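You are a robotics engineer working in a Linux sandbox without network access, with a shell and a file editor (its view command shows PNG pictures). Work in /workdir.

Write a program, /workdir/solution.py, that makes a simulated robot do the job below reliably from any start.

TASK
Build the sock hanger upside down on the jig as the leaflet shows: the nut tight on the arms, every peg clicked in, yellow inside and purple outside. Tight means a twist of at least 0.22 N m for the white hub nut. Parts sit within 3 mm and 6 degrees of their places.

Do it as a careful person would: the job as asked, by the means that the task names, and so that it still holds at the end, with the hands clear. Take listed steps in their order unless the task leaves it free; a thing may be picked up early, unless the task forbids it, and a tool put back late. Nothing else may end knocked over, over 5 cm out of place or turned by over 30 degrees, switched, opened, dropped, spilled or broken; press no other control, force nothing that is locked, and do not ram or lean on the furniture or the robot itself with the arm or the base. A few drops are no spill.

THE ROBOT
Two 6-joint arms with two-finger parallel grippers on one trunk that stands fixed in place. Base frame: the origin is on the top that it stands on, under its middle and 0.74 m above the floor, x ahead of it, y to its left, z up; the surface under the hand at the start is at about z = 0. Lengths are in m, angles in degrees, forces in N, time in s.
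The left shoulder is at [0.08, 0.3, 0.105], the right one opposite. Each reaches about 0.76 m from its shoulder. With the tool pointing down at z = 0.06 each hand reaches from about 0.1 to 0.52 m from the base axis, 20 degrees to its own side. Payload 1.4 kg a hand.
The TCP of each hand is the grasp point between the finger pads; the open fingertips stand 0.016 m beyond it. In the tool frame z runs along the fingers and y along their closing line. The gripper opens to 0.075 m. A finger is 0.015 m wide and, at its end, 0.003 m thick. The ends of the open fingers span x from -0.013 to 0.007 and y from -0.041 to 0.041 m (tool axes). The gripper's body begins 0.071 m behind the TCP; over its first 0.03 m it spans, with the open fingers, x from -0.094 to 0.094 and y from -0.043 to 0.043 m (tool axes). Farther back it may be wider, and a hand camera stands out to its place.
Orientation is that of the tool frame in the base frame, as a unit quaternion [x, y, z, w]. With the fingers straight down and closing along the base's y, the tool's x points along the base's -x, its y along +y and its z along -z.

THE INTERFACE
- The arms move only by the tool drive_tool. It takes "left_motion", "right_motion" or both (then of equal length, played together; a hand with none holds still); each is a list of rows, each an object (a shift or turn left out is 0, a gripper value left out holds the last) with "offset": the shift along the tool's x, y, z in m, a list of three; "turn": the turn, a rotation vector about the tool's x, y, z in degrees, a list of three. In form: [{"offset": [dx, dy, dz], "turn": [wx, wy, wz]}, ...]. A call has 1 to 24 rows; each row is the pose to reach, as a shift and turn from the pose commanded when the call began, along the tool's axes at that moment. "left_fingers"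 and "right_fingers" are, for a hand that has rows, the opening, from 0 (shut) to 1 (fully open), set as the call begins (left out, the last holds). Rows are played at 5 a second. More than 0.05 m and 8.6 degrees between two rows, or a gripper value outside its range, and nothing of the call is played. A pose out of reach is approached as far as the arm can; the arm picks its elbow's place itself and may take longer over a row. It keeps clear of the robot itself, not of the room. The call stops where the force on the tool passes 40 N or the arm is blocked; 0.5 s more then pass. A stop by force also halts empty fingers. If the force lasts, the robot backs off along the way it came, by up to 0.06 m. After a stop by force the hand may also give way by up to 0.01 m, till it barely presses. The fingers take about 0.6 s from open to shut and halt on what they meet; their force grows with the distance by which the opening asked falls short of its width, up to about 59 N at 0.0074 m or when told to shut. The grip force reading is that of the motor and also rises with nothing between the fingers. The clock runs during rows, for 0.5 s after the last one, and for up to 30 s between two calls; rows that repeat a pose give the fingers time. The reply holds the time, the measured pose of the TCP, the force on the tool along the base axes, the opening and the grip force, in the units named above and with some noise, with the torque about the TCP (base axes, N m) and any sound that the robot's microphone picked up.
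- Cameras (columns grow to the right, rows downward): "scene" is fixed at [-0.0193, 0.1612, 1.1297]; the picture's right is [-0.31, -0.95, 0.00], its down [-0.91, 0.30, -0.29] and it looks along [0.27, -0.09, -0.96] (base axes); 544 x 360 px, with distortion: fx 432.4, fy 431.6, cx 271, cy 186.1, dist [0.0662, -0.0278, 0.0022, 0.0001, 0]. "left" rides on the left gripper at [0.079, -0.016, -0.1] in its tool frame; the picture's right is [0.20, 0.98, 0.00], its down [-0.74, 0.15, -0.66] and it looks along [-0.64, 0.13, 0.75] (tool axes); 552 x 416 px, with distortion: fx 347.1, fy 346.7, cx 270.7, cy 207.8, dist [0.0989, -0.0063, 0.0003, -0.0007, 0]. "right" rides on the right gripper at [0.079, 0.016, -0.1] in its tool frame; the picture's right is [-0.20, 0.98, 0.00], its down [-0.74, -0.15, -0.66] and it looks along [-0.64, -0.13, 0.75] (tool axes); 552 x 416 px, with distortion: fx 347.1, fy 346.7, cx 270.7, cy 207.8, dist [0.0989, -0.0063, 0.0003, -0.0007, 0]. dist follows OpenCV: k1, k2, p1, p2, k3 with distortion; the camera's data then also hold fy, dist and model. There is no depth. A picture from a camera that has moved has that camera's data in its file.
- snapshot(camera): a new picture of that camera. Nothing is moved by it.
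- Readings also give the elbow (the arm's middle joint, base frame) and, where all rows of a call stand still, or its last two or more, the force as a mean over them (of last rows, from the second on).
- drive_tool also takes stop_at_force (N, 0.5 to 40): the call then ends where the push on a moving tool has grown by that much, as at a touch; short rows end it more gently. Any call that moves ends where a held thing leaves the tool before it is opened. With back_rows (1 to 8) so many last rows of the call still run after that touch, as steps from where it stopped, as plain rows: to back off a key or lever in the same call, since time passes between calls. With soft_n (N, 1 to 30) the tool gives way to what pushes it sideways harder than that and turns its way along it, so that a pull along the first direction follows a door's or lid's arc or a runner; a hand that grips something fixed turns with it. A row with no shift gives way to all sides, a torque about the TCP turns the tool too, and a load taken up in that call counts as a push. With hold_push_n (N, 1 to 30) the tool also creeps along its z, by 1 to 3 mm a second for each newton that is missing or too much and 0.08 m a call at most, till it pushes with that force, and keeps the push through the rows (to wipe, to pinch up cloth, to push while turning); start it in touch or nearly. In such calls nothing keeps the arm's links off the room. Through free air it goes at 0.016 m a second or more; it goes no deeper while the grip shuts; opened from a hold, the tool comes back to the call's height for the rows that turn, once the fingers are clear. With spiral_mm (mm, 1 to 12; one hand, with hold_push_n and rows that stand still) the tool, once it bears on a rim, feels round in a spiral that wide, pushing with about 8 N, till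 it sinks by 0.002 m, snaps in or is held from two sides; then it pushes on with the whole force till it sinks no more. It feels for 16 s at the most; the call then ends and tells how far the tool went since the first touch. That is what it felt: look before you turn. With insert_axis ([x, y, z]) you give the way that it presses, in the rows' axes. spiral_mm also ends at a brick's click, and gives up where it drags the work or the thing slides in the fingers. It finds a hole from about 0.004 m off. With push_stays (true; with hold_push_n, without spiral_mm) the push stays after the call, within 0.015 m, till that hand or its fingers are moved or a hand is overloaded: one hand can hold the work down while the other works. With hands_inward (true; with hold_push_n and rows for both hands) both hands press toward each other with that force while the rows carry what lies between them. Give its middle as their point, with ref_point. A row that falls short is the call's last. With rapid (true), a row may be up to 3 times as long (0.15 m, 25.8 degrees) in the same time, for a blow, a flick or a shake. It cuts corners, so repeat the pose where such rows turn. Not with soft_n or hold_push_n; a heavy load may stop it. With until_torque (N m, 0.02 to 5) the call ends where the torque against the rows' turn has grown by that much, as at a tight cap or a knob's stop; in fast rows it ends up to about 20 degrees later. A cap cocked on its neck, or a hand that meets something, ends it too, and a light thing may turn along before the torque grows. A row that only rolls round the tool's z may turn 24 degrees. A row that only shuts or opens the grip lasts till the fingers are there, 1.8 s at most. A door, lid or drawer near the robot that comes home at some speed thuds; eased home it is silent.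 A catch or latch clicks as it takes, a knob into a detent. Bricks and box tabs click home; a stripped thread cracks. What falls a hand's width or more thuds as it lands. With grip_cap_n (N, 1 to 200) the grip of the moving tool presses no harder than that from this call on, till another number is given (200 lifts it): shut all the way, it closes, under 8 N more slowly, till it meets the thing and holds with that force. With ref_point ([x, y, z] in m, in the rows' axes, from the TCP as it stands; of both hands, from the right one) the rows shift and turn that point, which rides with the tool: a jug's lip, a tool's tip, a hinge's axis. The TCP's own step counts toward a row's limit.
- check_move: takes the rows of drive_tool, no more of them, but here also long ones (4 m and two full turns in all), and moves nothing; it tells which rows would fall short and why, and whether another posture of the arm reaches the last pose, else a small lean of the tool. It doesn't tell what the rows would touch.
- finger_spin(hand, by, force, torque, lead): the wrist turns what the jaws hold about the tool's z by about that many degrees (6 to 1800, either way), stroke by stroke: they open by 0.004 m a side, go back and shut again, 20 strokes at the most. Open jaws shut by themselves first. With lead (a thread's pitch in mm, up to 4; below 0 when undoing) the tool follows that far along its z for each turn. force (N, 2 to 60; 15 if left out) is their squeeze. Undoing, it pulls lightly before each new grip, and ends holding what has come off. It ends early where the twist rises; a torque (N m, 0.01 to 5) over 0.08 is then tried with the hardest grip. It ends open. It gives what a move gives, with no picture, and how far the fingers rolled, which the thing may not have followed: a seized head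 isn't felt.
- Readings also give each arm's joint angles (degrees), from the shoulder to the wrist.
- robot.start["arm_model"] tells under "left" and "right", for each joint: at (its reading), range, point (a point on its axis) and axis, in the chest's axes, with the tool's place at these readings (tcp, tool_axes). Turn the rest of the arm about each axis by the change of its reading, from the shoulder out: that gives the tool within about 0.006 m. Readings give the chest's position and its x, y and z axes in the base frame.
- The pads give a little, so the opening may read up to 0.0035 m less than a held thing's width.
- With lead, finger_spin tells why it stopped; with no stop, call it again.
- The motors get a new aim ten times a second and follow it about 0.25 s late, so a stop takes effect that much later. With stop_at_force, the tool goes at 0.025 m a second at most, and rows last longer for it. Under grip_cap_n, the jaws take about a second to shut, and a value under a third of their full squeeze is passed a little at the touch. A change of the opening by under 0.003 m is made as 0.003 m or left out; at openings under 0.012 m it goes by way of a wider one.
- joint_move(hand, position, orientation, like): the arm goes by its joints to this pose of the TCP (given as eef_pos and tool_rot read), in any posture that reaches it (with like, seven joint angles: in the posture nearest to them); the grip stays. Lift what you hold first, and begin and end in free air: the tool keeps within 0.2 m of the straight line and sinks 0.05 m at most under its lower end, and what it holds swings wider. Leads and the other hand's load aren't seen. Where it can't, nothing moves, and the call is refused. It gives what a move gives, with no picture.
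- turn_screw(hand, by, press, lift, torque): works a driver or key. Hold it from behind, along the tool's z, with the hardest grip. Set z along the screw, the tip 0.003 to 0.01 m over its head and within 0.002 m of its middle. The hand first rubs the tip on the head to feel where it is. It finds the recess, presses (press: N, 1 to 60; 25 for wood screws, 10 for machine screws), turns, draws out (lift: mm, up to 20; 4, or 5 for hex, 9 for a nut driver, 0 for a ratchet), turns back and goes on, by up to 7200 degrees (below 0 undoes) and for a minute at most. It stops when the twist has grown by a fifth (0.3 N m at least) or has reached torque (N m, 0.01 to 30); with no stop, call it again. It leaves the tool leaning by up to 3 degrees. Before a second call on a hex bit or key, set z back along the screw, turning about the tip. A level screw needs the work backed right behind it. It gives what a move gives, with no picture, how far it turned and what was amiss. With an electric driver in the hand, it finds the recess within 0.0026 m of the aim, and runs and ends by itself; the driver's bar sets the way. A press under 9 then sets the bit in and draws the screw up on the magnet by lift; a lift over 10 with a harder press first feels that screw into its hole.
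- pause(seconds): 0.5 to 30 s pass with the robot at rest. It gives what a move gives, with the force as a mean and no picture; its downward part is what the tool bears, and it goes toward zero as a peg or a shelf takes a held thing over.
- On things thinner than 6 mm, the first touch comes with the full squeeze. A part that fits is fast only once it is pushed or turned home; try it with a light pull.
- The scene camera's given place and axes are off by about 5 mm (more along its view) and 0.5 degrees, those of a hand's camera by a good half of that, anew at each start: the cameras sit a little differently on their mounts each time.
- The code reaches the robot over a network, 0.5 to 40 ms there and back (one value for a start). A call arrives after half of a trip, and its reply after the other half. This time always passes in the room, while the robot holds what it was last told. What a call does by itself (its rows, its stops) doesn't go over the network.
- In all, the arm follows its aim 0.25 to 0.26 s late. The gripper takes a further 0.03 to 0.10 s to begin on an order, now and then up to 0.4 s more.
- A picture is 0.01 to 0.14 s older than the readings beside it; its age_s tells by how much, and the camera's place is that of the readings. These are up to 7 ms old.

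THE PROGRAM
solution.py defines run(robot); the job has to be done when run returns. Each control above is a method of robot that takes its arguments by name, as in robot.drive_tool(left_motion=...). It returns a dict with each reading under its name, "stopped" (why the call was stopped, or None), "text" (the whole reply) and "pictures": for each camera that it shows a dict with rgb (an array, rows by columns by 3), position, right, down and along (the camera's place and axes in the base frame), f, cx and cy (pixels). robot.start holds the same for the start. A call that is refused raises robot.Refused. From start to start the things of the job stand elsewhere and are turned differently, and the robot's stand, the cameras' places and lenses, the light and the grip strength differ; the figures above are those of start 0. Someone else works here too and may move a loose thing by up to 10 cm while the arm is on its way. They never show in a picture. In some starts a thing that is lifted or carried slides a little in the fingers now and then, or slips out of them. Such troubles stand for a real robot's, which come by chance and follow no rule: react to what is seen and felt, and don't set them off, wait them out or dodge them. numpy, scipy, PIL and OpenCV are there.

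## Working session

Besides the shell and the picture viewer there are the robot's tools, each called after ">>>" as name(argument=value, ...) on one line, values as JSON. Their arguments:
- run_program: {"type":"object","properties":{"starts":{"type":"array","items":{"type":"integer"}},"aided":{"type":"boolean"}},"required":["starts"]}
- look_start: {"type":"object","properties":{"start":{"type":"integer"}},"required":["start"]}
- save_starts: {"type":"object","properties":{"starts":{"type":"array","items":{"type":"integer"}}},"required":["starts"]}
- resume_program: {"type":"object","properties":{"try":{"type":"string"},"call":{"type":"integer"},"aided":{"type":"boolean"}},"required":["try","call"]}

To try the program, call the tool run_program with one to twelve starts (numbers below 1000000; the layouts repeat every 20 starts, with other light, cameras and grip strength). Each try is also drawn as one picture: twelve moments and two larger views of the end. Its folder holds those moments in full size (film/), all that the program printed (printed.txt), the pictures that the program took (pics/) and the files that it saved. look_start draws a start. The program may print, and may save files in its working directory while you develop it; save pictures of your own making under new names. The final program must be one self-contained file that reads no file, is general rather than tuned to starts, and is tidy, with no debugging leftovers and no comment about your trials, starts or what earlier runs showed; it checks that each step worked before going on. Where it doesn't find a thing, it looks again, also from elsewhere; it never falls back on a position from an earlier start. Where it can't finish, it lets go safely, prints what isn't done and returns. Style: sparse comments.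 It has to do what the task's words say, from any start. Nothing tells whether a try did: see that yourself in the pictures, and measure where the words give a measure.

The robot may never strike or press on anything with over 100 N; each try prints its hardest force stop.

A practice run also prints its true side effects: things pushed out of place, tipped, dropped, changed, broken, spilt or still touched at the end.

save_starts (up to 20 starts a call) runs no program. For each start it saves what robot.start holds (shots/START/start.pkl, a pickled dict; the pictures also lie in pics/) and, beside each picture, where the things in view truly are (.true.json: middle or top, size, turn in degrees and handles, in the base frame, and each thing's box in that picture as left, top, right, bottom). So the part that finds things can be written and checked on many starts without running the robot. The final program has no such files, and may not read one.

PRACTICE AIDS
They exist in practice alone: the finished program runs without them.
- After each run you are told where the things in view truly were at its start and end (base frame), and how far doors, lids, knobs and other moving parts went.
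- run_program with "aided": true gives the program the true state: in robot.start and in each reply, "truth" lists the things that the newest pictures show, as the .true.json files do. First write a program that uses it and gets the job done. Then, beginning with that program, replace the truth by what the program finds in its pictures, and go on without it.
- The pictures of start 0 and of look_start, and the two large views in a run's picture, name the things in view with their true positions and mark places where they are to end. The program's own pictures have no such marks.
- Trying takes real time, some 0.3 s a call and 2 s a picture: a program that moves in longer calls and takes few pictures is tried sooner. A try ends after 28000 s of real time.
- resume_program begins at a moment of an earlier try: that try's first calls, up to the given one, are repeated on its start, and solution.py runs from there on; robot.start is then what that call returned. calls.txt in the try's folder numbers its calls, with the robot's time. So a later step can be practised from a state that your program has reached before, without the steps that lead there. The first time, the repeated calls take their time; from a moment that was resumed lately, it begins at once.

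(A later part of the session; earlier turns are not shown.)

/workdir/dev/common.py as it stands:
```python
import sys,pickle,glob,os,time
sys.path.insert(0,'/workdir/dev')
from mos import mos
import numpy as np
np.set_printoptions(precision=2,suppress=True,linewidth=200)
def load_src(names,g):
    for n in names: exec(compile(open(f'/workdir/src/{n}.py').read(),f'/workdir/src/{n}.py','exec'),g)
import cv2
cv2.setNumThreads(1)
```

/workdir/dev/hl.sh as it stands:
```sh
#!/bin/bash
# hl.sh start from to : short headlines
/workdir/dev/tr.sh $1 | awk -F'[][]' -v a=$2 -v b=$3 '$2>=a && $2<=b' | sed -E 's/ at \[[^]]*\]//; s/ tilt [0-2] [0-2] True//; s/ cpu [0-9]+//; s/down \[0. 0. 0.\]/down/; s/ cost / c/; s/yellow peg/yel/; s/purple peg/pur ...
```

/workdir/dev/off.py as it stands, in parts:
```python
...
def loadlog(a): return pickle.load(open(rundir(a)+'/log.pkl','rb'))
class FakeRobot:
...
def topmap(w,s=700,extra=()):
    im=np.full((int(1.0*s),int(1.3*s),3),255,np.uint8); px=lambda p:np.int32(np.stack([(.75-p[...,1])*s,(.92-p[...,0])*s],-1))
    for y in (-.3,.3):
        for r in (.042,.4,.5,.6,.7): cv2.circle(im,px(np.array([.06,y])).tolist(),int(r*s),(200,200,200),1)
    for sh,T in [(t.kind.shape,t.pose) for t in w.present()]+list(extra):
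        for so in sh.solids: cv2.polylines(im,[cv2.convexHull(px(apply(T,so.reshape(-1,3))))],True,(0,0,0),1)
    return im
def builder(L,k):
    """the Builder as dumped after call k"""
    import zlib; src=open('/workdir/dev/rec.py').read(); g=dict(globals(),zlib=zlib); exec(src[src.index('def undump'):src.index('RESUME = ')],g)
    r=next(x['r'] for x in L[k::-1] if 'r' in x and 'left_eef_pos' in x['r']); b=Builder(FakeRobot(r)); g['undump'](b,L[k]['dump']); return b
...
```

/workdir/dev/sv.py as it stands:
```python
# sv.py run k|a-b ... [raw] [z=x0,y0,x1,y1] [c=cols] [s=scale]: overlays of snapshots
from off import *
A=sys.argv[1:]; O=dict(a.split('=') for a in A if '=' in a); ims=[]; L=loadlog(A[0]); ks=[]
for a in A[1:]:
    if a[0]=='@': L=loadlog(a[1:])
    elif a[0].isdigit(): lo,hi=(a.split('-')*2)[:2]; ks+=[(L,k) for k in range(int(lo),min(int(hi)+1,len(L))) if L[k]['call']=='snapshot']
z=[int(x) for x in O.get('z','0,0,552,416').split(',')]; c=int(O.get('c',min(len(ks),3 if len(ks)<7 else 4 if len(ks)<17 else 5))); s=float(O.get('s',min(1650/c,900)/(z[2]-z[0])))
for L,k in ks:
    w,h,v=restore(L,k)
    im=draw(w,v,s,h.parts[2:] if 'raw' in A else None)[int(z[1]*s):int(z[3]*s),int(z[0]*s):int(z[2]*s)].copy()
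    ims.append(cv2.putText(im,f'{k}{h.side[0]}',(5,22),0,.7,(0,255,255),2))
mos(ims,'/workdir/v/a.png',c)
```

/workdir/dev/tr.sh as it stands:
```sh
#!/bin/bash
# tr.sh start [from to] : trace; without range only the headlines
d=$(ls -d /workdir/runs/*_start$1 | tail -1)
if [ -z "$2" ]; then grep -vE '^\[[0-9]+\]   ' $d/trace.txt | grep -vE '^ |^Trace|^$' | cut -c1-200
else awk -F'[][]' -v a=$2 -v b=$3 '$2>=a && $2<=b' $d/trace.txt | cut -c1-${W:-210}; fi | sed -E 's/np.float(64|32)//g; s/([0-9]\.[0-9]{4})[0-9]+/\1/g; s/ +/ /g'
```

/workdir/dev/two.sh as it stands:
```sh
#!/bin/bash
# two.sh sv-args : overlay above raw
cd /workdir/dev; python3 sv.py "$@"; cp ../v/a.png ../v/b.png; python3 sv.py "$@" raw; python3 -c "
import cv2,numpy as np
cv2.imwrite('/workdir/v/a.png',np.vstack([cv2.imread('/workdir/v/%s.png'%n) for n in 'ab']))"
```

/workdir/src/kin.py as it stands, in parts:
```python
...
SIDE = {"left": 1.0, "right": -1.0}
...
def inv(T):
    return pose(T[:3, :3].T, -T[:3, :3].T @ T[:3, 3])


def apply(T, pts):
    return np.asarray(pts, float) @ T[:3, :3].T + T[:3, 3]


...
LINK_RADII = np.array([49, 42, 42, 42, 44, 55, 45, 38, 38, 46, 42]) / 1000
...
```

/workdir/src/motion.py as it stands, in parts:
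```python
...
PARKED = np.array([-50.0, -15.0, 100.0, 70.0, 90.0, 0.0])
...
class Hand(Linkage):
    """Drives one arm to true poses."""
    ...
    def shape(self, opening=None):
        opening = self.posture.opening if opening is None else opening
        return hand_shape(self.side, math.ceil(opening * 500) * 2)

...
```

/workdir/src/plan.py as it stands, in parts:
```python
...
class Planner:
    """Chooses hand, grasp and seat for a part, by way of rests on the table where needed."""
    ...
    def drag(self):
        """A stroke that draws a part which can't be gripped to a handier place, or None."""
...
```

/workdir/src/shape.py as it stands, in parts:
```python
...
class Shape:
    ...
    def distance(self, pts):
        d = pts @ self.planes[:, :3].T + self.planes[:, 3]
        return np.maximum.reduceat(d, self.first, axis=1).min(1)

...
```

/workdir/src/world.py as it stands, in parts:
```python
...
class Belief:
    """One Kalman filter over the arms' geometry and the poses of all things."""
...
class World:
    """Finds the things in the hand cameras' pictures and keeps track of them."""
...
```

```bash
cd /workdir; for s in 20 21 26 27 29; do echo $s $(grep -E '^\[[0-9]+\] (click|down)' runs/025_start$s/trace.txt | tr -d '[]' | awk '$2=="down"{z=$NF} $2=="click"&&$4==1{printf "%s(%.1f) ", $3, z}'); done; W=150 dev/tr.sh 27 822 828; dev/hl.sh 25 235 330 | head -50
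```

```text
20 19.5(7.0) 19.5(6.4) 19.5(7.6) 19.5(6.3) 19.5(6.8) 19.5(5.9) 15(7.0) 19.5(6.7) 19.5(7.8) 15(6.3) 19.5(6.6)
21 15(5.4) 15(6.3) 15(5.1) 15(5.6) 15(5.1) 15(5.7) 19.5(6.9) 19.5(5.7) 19.5(6.0) 15(5.1) 15(4.8) 15(4.8)
26 15(6.5) 19.5(7.2) 15(7.0) 19.5(5.9) 19.5(5.5) 19.5(5.5) 15(6.9) 15(7.2) 19.5(6.0) 19.5(5.7) 19.5(6.3) 24(6.2)
27 19.5(6.7) 15(5.7) 15(7.1) 15(5.5) 15(6.4) 15(6.8) 24(5.4)
29 19.5(7.6) 19.5(7.0) 19.5(7.0) 15(5.5) 24(5.9) 19.5(6.4) 19.5(7.6) 15(6.5) 15(5.7) 15(5.2) 24(6.4) 19.5(6.2)
[822] look arm 90 s70 r8 x3|arm 90 s55 r3 x2|blo 98 s94 r4 x1|pur* 72 s82 r4 x0 +3pegs
[822] down [0. 0. 0.] [ 0.61 -0.03 5.43]
[823] r 1338 tcp [333.84 -28.53 128.77] lag [ -3.16 -3.75 -20.26] F [0.0, -0.5, 7.2] M [-0.01, -0.01, -0.02] w 0.0148 58.9 
[824] r 1340 tcp [334.01 -28.75 126.79] lag [ -6.78 -6.63 -30.03] F [-1.1, -1.1, 10.5] M [-0.02, -0.04, 0.02] w 0.0148 58.9 
[825] r 1341 tcp [333.83 -28.5 125.76] lag [ -9.98 -10.62 -40.49] F [-0.9, -1.5, 15.7] M [-0.02, -0.04, 0.01] w 0.0148 59.6 
[826] r 1342 tcp [333.83 -28.63 124.39] lag [-13.87 -14.18 -50.33] F [-1.1, -0.7, 19.2] M [-0.01, -0.04, 0.02] w 0.0148 58.6 
[827] r 1343 tcp [333.41 -28.81 119.45] lag [-17.49 -18.17 -56.1 ] F [0.0, -0.7, 22.0] M [0.0, -0.02, 0.01] w 0.0148 59.1 {'heard': 'snap'}
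[828] r 1345 tcp [334.61 -28.08 123.47] lag [-0.81 -0.88 -1.18] F [0.4, 0.3, 1.7] M [-0.05, 0.06, -0.04] w 0.0148 59.2 
[828] click 24 1 -0.0069
[236] PICK arm [0.1 0.43 0.01] left c5.942 w 0.014 lean 10 10 to [ 0.11 0.49 -0. ] tilt 0 0 False
[249] gripped arm 0.0129 0.014 ((0.0008), 0.1160)
[251] PUT arm [0.1 0.43 0.02] left c4.827 w 0.0129 lean 10 10 to [ 0.11 0.49 -0. ] tilt 0 0 False
[262] PICK arm [0.16 0.46 0.01] left c1.372 w 0.014 lean 10 10 to [0.29 0.08 0.07]
[277] gripped arm 0.0133 0.014 ((0.0009), 0.3521)
[279] PUT arm [0.16 0.46 0.02] left c0.8038 w 0.0133 lean 10 10 to [0.29 0.08 0.07]
[291] down [-0.46 1.79 8.58]
[300] down [-0.55 -0.66 -0.24]
[303] seated arm [-0.6 -0.71 0. ] 0.2955
[303] PICK arm [0.26 0.4 0.01] left c1.795 w 0.014 lean 0 0 to [0.27 0.09 0.07]
[317] gripped arm 0.0129 0.014 ((0.0005), 0.1491)
[319] PUT arm [0.26 0.4 0.02] left c0.9763 w 0.0129 lean 0 0 to [0.27 0.09 0.07]
[328] down [0.16 0.32 0.17]
```

```bash
cd /workdir; dev/hl.sh 25 330 900 | grep -v search | cut -c1-110 | sed -n '9,26p'; k=$(dev/hl.sh 25 395 900 | grep stale | sed -n 1p | tr -d '[]' | cut -d' ' -f1); W=200 dev/tr.sh 25 $((k-9)) $((k+9)) | grep -v tcp; cd dev; ./two.sh 025:25 $((k-9))-$((k+12)) c=4 s=0.75
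```

```text
[364] stale the arm lies otherwise than thought
[367] PICK arm [0.13 0.29 0.01] left c9.037 w 0.014 lean 21 21 to [ 0.12 0.48 -0. ] tilt 0 0 False
[367] stale the arm lies otherwise than thought
[370] PICK arm [0.13 0.29 0.01] left c8.956 w 0.014 lean 21 21 to [ 0.12 0.48 -0. ] tilt 0 0 False
[370] stale the arm lies otherwise than thought
[383] PICK arm [0.13 0.29 0.01] left c9.177 w 0.014 lean 22 22 to [ 0.12 0.48 -0. ] tilt 0 0 False
[383] stale the arm lies otherwise than thought
[389] PICK arm [0.14 0.29 0.01] left c9.038 w 0.014 lean 20 20 to [ 0.12 0.48 -0. ] tilt 0 0 False
[389] stale the arm lies otherwise than thought
[392] PICK arm [0.13 0.29 0.01] left c9.427 w 0.014 lean 20 20 to [ 0.12 0.48 -0. ] tilt 0 0 False
[392] stale the arm lies otherwise than thought
[395] PICK arm [0.13 0.29 0.01] left c9.961 w 0.014 lean 32 32 to [ 0.09 0.46 -0. ] tilt 0 0 False
[395] stale the arm lies otherwise than thought
[395] SETBACK the arm does not stay as it is put ['install']
[398] PICK arm [0.13 0.29 0.01] left c9.097 w 0.014 lean 17 17 to [ 0.16 0.42 -0. ] tilt 0 0 False
[398] stale the arm lies otherwise than thought
[411] PICK arm [0.13 0.29 0.01] left c9.767 w 0.014 lean 30 29 to [0.16 0.42 0. ] tilt 0 0 False
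[411] stale the arm lies otherwise than thought
[389] found arm [0.14 0.29 0.01]
[389] look arm 84 s100 r4 x0|arm 90 s100 r60 x0 +0pegs
[389] PICK arm [0.14 0.29 0.01] left cost 9.038 w 0.014 at [-2.08 0. 14.05] lean 20 20 to [ 0.12 0.48 -0. ] tilt 0 0 False cpu 99
[389] stale the arm lies otherwise than thought
[389] search arm [0.13 0.29 0.01]
[392] found arm [0.13 0.29 0.01]
[392] look arm 82 s50 r4 x7|arm 91 s100 r60 x1 +0pegs
[392] PICK arm [0.13 0.29 0.01] left cost 9.427 w 0.014 at [-0.98 0. 14.57] lean 20 20 to [ 0.12 0.48 -0. ] tilt 0 0 False cpu 102
[392] stale the arm lies otherwise than thought
[392] search arm [0.13 0.29 0.01]
[395] found arm [0.13 0.29 0.01]
[395] look arm 82 s78 r60 x1 +0pegs
[395] PICK arm [0.13 0.29 0.01] left cost 9.961 w 0.014 at [-1.07 0. 12.5 ] lean 32 32 to [ 0.09 0.46 -0. ] tilt 0 0 False cpu 105
[395] stale the arm lies otherwise than thought
[395] SETBACK the arm does not stay as it is put ['install']
[395] search arm [0.13 0.29 0.01]
[398] found arm [0.13 0.29 0.01]
[398] look jig 86 s30 r4 x1|arm 91 s33 r3 x4|arm 91 s100 r3 x2|arm 96 s100 r60 x0 +0pegs
[398] PICK arm [0.13 0.29 0.01] left cost 9.097 w 0.014 at [-2.37 0. 14.46] lean 17 17 to [ 0.16 0.42 -0. ] tilt 0 0 False cpu 108
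[398] stale the arm lies otherwise than thought
[398] search arm [0.13 0.29 0.01]
[402] look +0pegs
[402] search arm [0.16 0.19 0.08]
```

View /workdir/v/a.png

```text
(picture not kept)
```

```bash
cd /workdir; dev/hl.sh 26 440 760 | grep -vE 'gripped|down|seated' | cut -c1-115; echo; dev/hl.sh 29 250 980 | grep -E 'DRAG|SETBACK|stale|tilt' | cut -c1-115; for s in 21 26 29; do echo $s $(grep -E '^\[[0-9]+\] swung' runs/025_start$s/trace.txt | awk '{printf "%s %.1f ", $1, $3}'); done
```

```text
[442] search arm [0.7 0.22 0.01]
[446] search arm [0.77 0.3 0.01]
[449] DRAG (array([-0.03, 0.01, 0. ]), (13.7265))
[454] DRAG (array([0.01, 0.01, 0. ]), (16.9025))
[461] search arm [0.71 0.24 0.01]
[466] search arm [0.7 0.22 0.01]
[470] DRAG (array([-0.02, 0.02, 0. ]), (14.0228))
[478] SETBACK the arm does not stay as it is put ['install']
[478] search arm [0.73 0.29 0.01]
[483] DRAG (array([0.01, 0.03, 0. ]), (14.5245))
[489] SETBACK out of reach ['install', 'make_reachable', 'drag', 'slide', 'trace', 'joints_for']
[489] search arm [0.25 0.22 0.01]
[493] search arm [0.74 0.3 0.01]
[496] search arm [0.68 0.26 0.01]
[500] DRAG (array([-0.14, 0.14, 0. ]), (0.2698))
[511] PICK arm [0.55 0.43 0.01] left c1.998 w 0.014 lean 10 10 to [0.43 0.19 0.07]
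[527] PUT arm [0.55 0.43 0.02] left c0.5384 w 0.0134 lean 10 10 to [0.43 0.19 0.07]
[539] search arm [0.74 0.33 0.01]
[543] DRAG (array([-0.17, 0.1 , 0. ]), (3.9110))
[554] search arm [0.58 0.39 0.01]
[558] PICK arm [0.58 0.38 0.01] left c6.052 w 0.0145 lean 10 58 to [0.56 0.43 0. ] tilt 90 33 False
[561] stale the arm lies otherwise than thought
[561] PICK arm [0.58 0.38 0.01] left c16.28 w 0.014 lean 10 10 to [0.57 0.49 0. ] tilt 0 0 False
[576] PUT arm [0.58 0.38 0.02] left c14.44 w 0.0141 lean 10 10 to [ 0.57 0.49 -0. ] tilt 0 0 False
[586] PICK arm [0.52 0.46 0.01] left c11.06 w 0.014 lean 20 20 to [ 0.35 -0.24 0. ] tilt 0 0 False
[600] stale the arm lies otherwise than thought
[600] PICK arm [0.52 0.47 0.01] left c5.945 w 0.0145 lean 10 58 to [0.59 0.45 0. ] tilt 90 33 False
[615] PUT arm [0.52 0.47 0.02] left c4.651 w 0.0141 lean 10 58 to [0.57 0.43 0. ] tilt 90 33 False
[625] search arm [0.55 0.48 0.01]
[631] PICK arm [0.54 0.48 0.01] left c14.56 w 0.014 lean 30 30 to [ 0.39 -0.2 -0. ] tilt 0 0 False
[646] PUT arm [0.54 0.48 0.02] left c12.35 w 0.0132 lean 30 30 to [ 0.39 -0.19 0. ] tilt 1 0 False
[658] PICK arm [ 0.34 -0.19 0.01] right c7.139 w 0.014 lean 0 0 to [ 0.31 -0.15 0. ] tilt 0 0 False
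[678] SETBACK the arm does not stay as it is put ['install']
[678] PUT arm [ 0.34 -0.19 0.02] right c8.192 w 0.013 lean 0 0 to [ 0.31 -0.21 -0. ] tilt 0 0 False
[688] PICK arm [ 0.34 -0.25 0.01] left c4.596 w 0.014 lean 40 40 to [0.46 0.16 0.07]
[708] PUT arm [ 0.34 -0.25 0.02] left c3.102 w 0.0132 lean 40 40 to [0.46 0.16 0.07]
[744] PICK nut [ 0.21 -0.23 0.01] left c2.221 w 0.0344 lean 30 30 to [0.46 0.18 0.1 ]
[759] PUT nut [ 0.21 -0.23 0.02] left c1.4 w 0.0332 lean 30 31 to [0.46 0.18 0.1 ]

[296] SETBACK the hub was not found []
[302] PICK hub [ 0.18 -0.24 0.04] right c18.86 w 0.0055 lean 10 35 to [ 0.26 -0.19 0.03] tilt 140 139 False
[302] stale the hub lies otherwise than thought
[314] PICK hub [ 0.18 -0.24 0.04] right c18.74 w 0.0055 lean 10 35 to [ 0.25 -0.14 0.03] tilt 140 139 False
[314] stale the hub lies otherwise than thought
[320] PICK hub [ 0.18 -0.24 0.04] right c18.3 w 0.012 lean 25 35 to [ 0.28 -0.18 0.03] tilt 140 139 False
[320] stale the hub lies otherwise than thought
[357] SETBACK the hub was not found ['install']
[360] PICK hub [ 0.18 -0.24 0.04] right c18.81 w 0.012 lean 33 35 to [ 0.25 -0.23 0.03] tilt 137 139 False
[360] stale the hub lies otherwise than thought
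[364] PICK hub [ 0.18 -0.24 0.04] right c18.88 w 0.0055 lean 11 35 to [ 0.25 -0.26 0.03] tilt 139 139 False
[364] stale the hub lies otherwise than thought
[367] PICK hub [ 0.18 -0.24 0.04] right c18.57 w 0.0055 lean 11 35 to [ 0.25 -0.26 0.03] tilt 139 140 False
[367] stale the hub lies otherwise than thought
[373] PICK hub [ 0.18 -0.24 0.04] right c18.6 w 0.0055 lean 10 35 to [ 0.25 -0.26 0.03] tilt 140 140 False
[373] stale the hub lies otherwise than thought
[382] PICK hub [ 0.18 -0.24 0.04] left c20.5 w 0.0055 lean 24 35 to [ 0.24 -0.14 0.03] tilt 141 139 False
[401] PUT hub [ 0.18 -0.24 0.05] left c17.21 w 0.0053 lean 24 35 to [ 0.24 -0.14 0.03] tilt 141 139 False
[413] PICK hub [ 0.24 -0.13 0.04] right c12.8 w 0.0111 lean 56 36 to [ 0.24 -0.13 0.03] tilt 140 55 False
[431] PUT hub [ 0.24 -0.13 0.05] right c7.879 w 0.0112 lean 56 36 to [ 0.24 -0.13 0.03] tilt 140 55 False
[443] PICK hub [ 0.24 -0.14 0.03] left c3.292 w 0.0155 lean 26 30 to [0.46 0.18 0.07] tilt 55 0 True
[462] PUT hub [ 0.24 -0.13 0.04] left c1.694 w 0.0143 lean 25 30 to [0.46 0.18 0.07] tilt 55 0 True
[479] DRAG False
[485] SETBACK the arm can't be reached ['install', 'make_reachable']
[485] DRAG False
[489] SETBACK the arm can't be reached ['install', 'make_reachable']
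[489] PICK arm [0.65 0.49 0.01] left c14.55 w 0.014 lean 36 36 to [ 0.25 -0.26 0. ] tilt 0 0 False
[504] PUT arm [0.66 0.49 0.02] left c10.33 w 0.0133 lean 36 36 to [ 0.4 -0.32 -0. ] tilt 1 0 False
[521] PICK arm [ 0.37 -0.27 0.01] right c6.09 w 0.014 lean 10 10 to [ 0.22 -0.16 0. ] tilt 0 0 False
[541] PUT arm [ 0.37 -0.27 0.02] right c5.406 w 0.0133 lean 10 10 to [ 0.21 -0.12 0. ] tilt 0 0 False
[641] DRAG False
[645] SETBACK the arm can't be reached ['install', 'make_reachable']
[645] DRAG False
[649] SETBACK the arm can't be reached ['install', 'make_reachable']
[676] DRAG (array([-0.14, 0.14, 0. ]), (6.7482))
[694] DRAG (array([-0.17, 0.1 , 0. ]), (5.9300))
[708] DRAG (array([-0.17, 0.1 , 0. ]), (1.3026))
[723] DRAG (array([-0.19, 0.05, 0. ]), (0.7998))
[754] PUT arm [0.59 0.42 0.02] left c1.404 w 0.0133 lean 22 21 to [0.46 0.16 0.07] tilt 7 0 True
[767] DRAG (array([-0.1 , 0.17, 0. ]), (9.4461))
[783] PICK arm [0.64 0.39 0.01] left c14.25 w 0.014 lean 37 37 to [ 0.23 -0.23 0. ] tilt 0 0 False
[798] PUT arm [0.63 0.4 0.02] left c9.425 w 0.0129 lean 38 37 to [ 0.29 -0.21 0. ] tilt 1 0 False
[809] PICK arm [ 0.27 -0.16 0.01] right c5.176 w 0.014 lean 0 0 to [ 0.2 -0.12 0. ] tilt 0 0 False
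[816] stale the arm lies otherwise than thought
[816] PICK arm [ 0.26 -0.15 0.01] right c5.161 w 0.014 lean 0 0 to [ 0.25 -0.13 0. ] tilt 0 0 False
[831] PUT arm [ 0.26 -0.15 0.02] right c4.801 w 0.0133 lean 0 1 to [ 0.25 -0.13 0. ] tilt 0 0 False
[907] SETBACK left hand out of reach, approached as far as the arm can ['install', 'pick', 'settle', 'play']
[916] stale the nut lies otherwise than thought
[944] SETBACK left hand out of reach, approached as far as the arm can ['install', 'pick', 'slide', 'trace', 'play'
[958] SETBACK left hand out of reach, approached as far as the arm can ['install', 'pick', 'settle', 'play']
21 [934] 0.8 [937] 0.6 [940] 1.1 [943] 1.4 [961] -0.3 [964] -0.0 [968] 0.8 [971] 0.6 [974] 0.9 [977] 1.0 [980] -0.2 [983] 0.0
26 [1301] 1.8 [1319] 2.1 [1338] 1.6 [1356] 2.1 [1375] 0.5 [1378] 2.0 [1396] 1.3 [1414] 1.3 [1432] 1.7 [1450] 1.5 [1468] 0.5 [1471] 1.6 [1489] 1.4 [1507] 0.5 [1510] 1.6 [1528] 1.2 [1546] 0.6 [1549] 1.2
29 [1519] -1.1 [1537] 1.0 [1540] 2.0 [1558] 0.4 [1561] 1.2 [1579] 1.1 [1597] -1.4 [1615] 0.6 [1618] 1.6 [1636] 0.3 [1639] 0.8 [1642] 0.7 [1645] -1.4 [1663] 0.4 [1666] 1.5 [1684] 0.0 [1687] 0.7 [1691] 0.3
```

```bash
cd /workdir; W=125 dev/tr.sh 26 1309 1317 | grep -v look;  W=125 dev/tr.sh 29 1605 1613 | grep -v look; dev/hl.sh 26 330 441 | grep -E 'DRAG|SETBACK|stale|gone' | cut -c1-100; grep -E '^\[(907|944|958)\]    ' runs/025_start29/trace.txt | sed -E 's/lag.*can.: //' | cut -c1-220
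```

```text
[1309] l 2176 tcp [416.18 304.06 123.58] lag [ 0.81 0.54 -1.09] F [-0.64, -0.22, -0.06] M [-0.02, 0.01, 0.02] w 0.0153 15
[1310] l 2178 tcp [417.35 304.16 124.3 ] lag [3.54 1.49 0.77] F [-2.3, -0.5, -1.7] M [0.0, 0.03, -0.02] w 0.0153 14.2 
[1311] l 2179 tcp [417.99 304.28 124.31] lag [2.84 1.19 0.77] F [-1.04, -0.21, -0.67] M [0.03, 0.05, 0.01] w 0.0294 0 
[1312] l 2181 tcp [413.12 303.27 152.88] lag [ 0.14 -1.08 2.76] F [-0.8, 0.3, -1.3] M [-0.03, -0.01, -0.01] w 0.0294 0.1 
[1314] l 2182 tcp [408.94 302.24 182.24] lag [-0.33 -0.39 0.19] F [-1.5, -0.2, -2.2] M [-0.01, -0.03, 0.0] w 0.0294 0 
[1316] l 2185 tcp [408.85 302.15 182.42] lag [-0.23 -0.29 -0.01] F [0.37, -0.16, 0.13] M [-0.03, 0.02, -0.03] w 0.0095 1.5
[1317] l 2189 tcp [503.27 198.92 159.46] lag [ 1.73 -1.2 -3.33] F [0.1, 0.1, 1.3] M [-0.01, -0.01, 0.01] w 0.0032 0.1 
[1605] l 2819 tcp [425.05 303.12 120.77] lag [-0.05 1.03 0.8 ] F [-0.65, -0.11, -0.11] M [0.0, 0.01, -0.01] w 0.0157 9 
[1606] l 2820 tcp [424.97 303.83 121.62] lag [-0.52 -0.66 4.47] F [-3.3, -0.8, -2.8] M [0.05, -0.01, 0.03] w 0.0157 8.9 
[1607] l 2822 tcp [424.98 303.63 121.32] lag [-0.52 -0.26 4.77] F [-0.14, 0.06, 0.12] M [0.03, -0.01, 0.0] w 0.0297 0 
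[1608] l 2824 tcp [414.35 301.26 146.95] lag [ 0.79 -0.43 4.42] F [0.2, 0.1, -1.4] M [-0.02, 0.02, -0.02] w 0.0297 0 
[1610] l 2825 tcp [404.47 299.57 172.77] lag [ 0.35 -0.33 2.46] F [0.9, -0.2, -1.4] M [0.0, -0.02, 0.0] w 0.0297 0 
[1612] l 2828 tcp [404.35 299.61 174.92] lag [ 0.45 -0.43 0.36] F [-0.99, 0.14, -1.17] M [-0.01, -0.04, 0.01] w 0.0038 0 
[1613] l 2830 tcp [442.56 120.14 160.15] lag [ 3.19 -0.61 -0.32] F [1.5, -1.0, 1.2] M [0.02, 0.04, -0.04] w 0.0038 0.1 
[331] SETBACK the arm can't be reached ['install', 'make_reachable']
[331] DRAG False
[335] SETBACK the arm can't be reached ['install', 'make_reachable']
[335] DRAG (array([-0.03, 0.03, 0. ]), (14.3812))
[350] DRAG (array([0.01, 0.03, 0. ]), (15.3978))
[362] DRAG (array([-0.01, -0.03, 0. ]), (15.0652))
[375] DRAG (array([0. , 0.03, 0. ]), (15.2186))
[391] DRAG (array([-0.01, -0.03, 0. ]), (14.9439))
[405] DRAG (array([-0. , -0.04, 0. ]), (14.6371))
[424] DRAG (array([-0.03, 0.01, 0. ]), (14.2382))
[907]    l 1653 tcp [  78.18 -141.11   49.63] lag [0.69 0.56 3.74] F [0.2, 0.8, -0.8] M [0.01, -0.02, -0.04] w 0.0486 0  
[944]    l 1718 tcp [ 129.35 -181.03   45.99] lag [-2.1  -1.91  8.72] F [0.2, 2.0, -1.1] M [0.02, -0.01, -0.05] w 0.0479 0.1  
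[958]    l 1735 tcp [ 130.91 -177.35   44.55] lag [ 0.04 -0.4   6.2 ] F [1.2, -0.2, -1.8] M [-0.06, 0.01, -0.03] w 0.0479 0.1  
```

```bash
cd /workdir/dev; cat > t1.py <<'E'
from off import *
L=loadlog('025:29')
for k,e in enumerate(L):
    if 'q' in e and any('reach' in x for x in e['r']): print(k,e['q'].round(),e['r']['left_eef_pos'],e['r']['right_eef_pos'],[v[:120] for x,v in e['r'].items() if 'reach' in x or 'allow' in x])
del L
L=loadlog('025:26'); ims=[]
for k in (335,424,500):
    b=builder(L,k); w=b.world; ims.append(topmap(w,800)[:420,150:620])
    if k==335:
      for p in w.arms:
        if p.known and not p.seat: d=Planner(b.hands,p).drag(); print(p.centre,d and d[2:])
cv2.imwrite('/workdir/v/a.png',np.hstack(ims))
E
python3 t1.py; ./hl.sh 29 895 980 | grep PICK
```

```text
905 [85. 41. 70. 63. 95. 47.] [0.0805, -0.1414, 0.0269] [0.2216, -0.4929, 0.2045] ["row 2 (row 2: the arm would meet the robot's body; short by 0.003 m and 0.0 degrees)", [0.0, -70.0]]
942 [ 84.  41.  70.  50. 112.  50.] [0.1392, -0.1882, 0.0309] [0.2209, -0.4921, 0.2039] ["row 4 (row 4: the arm would meet the robot's body; short by 0.003 m and 0.0 degrees)", [0.0, -60.0]]
956 [ 83.  38.  78.  40. 106.  33.] [0.1412, -0.1885, 0.0278] [0.221, -0.4923, 0.2042] ["row 2 (row 2: the arm would meet the robot's body; short by 0.005 m and 1.0 degrees)", [20.0, -80.0]]
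[0.78 0.27 0.01] (array([0.01, 0.01, 0.  ]), np.float64(18.09071909691449))
[0.68 0.3  0.01] (array([-0.14,  0.14,  0.  ]), np.float64(-0.3874788208369777))
[907] PICK nut [ 0.09 -0.15 0.01] left c2.004 w 0.0344 lean 10 10 to [0.46 0.18 0.1 ]
[927] PICK nut [ 0.15 -0.19 0.01] left c2.56 w 0.0344 lean 30 30 to [0.46 0.18 0.1 ]
[944] PICK nut [ 0.15 -0.19 0.01] left c2.382 w 0.0344 lean 30 30 to [0.46 0.18 0.1 ]
[958] PICK nut [ 0.15 -0.19 0.01] left c2.634 w 0.0344 lean 10 10 to [0.46 0.18 0.1 ]
```

View /workdir/v/a.png

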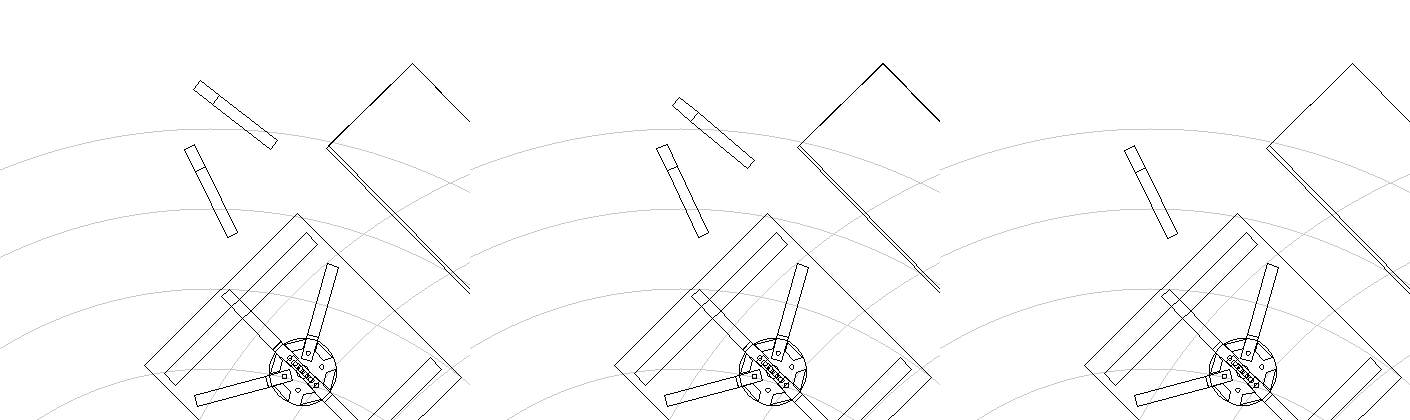

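```bash
cd /workdir/dev; cat > t1.py <<'E'
from off import *
rows=[]
for a in ('025:29','025:26','025:20','025:27','025:21','023:2'):
    L=loadlog(a); w=World(Belief()); H={s:Hand(FakeRobot(L[0]['r']),w,s) for s in SIDE}
    for h in H.values(): h.errors*=0; h.parent.local=np.eye(4); h.bias=np.zeros(6)
    for k,e in enumerate(L):
        if 'q' not in e or k<8: continue
        s='left' if 'left_motion' in e['kw'] else 'right'; h=H[s]; o=H['left' if s=='right' else 'right'].links(PARKED)[1]
        T,links=h.links(e['q'])
        near=h.shape(.075).distance(apply(inv(T),o))-LINK_RADII
        ap=((np.linalg.norm(links[:,None]-o,axis=2)-LINK_RADII).min(1)-LINK_RADII).min()
        rows.append((round(near.min()*1e3),int(near.argmin()),round(ap*1e3),a,k,any('reach' in x for x in e['r'])))
print(sorted(rows)[:14]); print([r for r in rows if r[-1]])
E
python3 t1.py; sed -n 160,185p ../src/vision.py
```

```text
[(3, 3, 83, '025:29', 272, False), (8, 0, 25, '025:20', 1202, False), (11, 1, 82, '025:29', 956, True), (11, 1, 82, '025:29', 957, False), (12, 1, 57, '025:29', 967, False), (12, 1, 62, '025:29', 942, True), (12, 1, 63, '025:29', 943, False), (12, 1, 82, '025:29', 955, False), (12, 2, 80, '025:29', 950, False), (13, 0, 31, '025:20', 1206, False), (13, 1, 59, '025:29', 905, True), (13, 1, 59, '025:29', 906, False), (13, 1, 61, '025:29', 940, False), (14, 2, 133, '025:20', 1248, False)]
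[(13, 1, 59, '025:29', 905, True), (12, 1, 62, '025:29', 942, True), (11, 1, 82, '025:29', 956, True)]
        size = radius * view.pixels_per_metre(centre)
        self.scale = min(1.0, 40 / size)
        self.reach = math.ceil(reach * self.scale)
        half = math.ceil(1.5 * size * self.scale) + self.reach
        steps = np.arange(-half, half + 1) / self.scale
        uv = view.project(centre) + np.stack(np.meshgrid(steps, steps), -1)
        self.corner = uv[self.reach, self.reach]
        spots = view.ground(uv[1::3, 1::3], centre[2])
        clear = np.float32(~hidden(spots.reshape(-1, 3))).reshape(spots.shape[:2])
        inside, colour = view.lookup(view.inside, uv), view.lookup(mask, uv)
        self.clear = np.maximum(cv2.resize(clear, uv.shape[:2]), colour) * inside
        self.votes = (2 * colour - 1) * self.clear

    def match(self, marks, T):
        """Best shift of the marks: explained area, pose, share in sight and share in colour."""
        canvas = np.zeros(np.subtract(self.votes.shape, 2 * self.reach), np.float32)
        self.view.paint(canvas, marks, T, self.corner, self.scale)
        steps = np.linspace(-1, 1, 2 * self.reach + 1) ** 2
        area = canvas.sum() + 1e-6
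        gains = cv2.matchTemplate(self.votes, canvas, cv2.TM_CCORR)
        x, y = cv2.minMaxLoc(gains - 0.03 * area * (steps + steps[:, None]))[3]
        clear = (self.clear[y:y + len(canvas), x:x + len(canvas)] * canvas).sum() + 1e-6
        centre = apply(T, marks.centre)
        uv = self.view.project(centre) + (np.array([x, y]) - self.reach) / self.scale
        moved = shifted(T, self.view.ground(uv, centre[2]) - centre)
        return gains[y, x] / self.scale ** 2, moved, clear / area, (1 + gains[y, x] / clear) / 2
```

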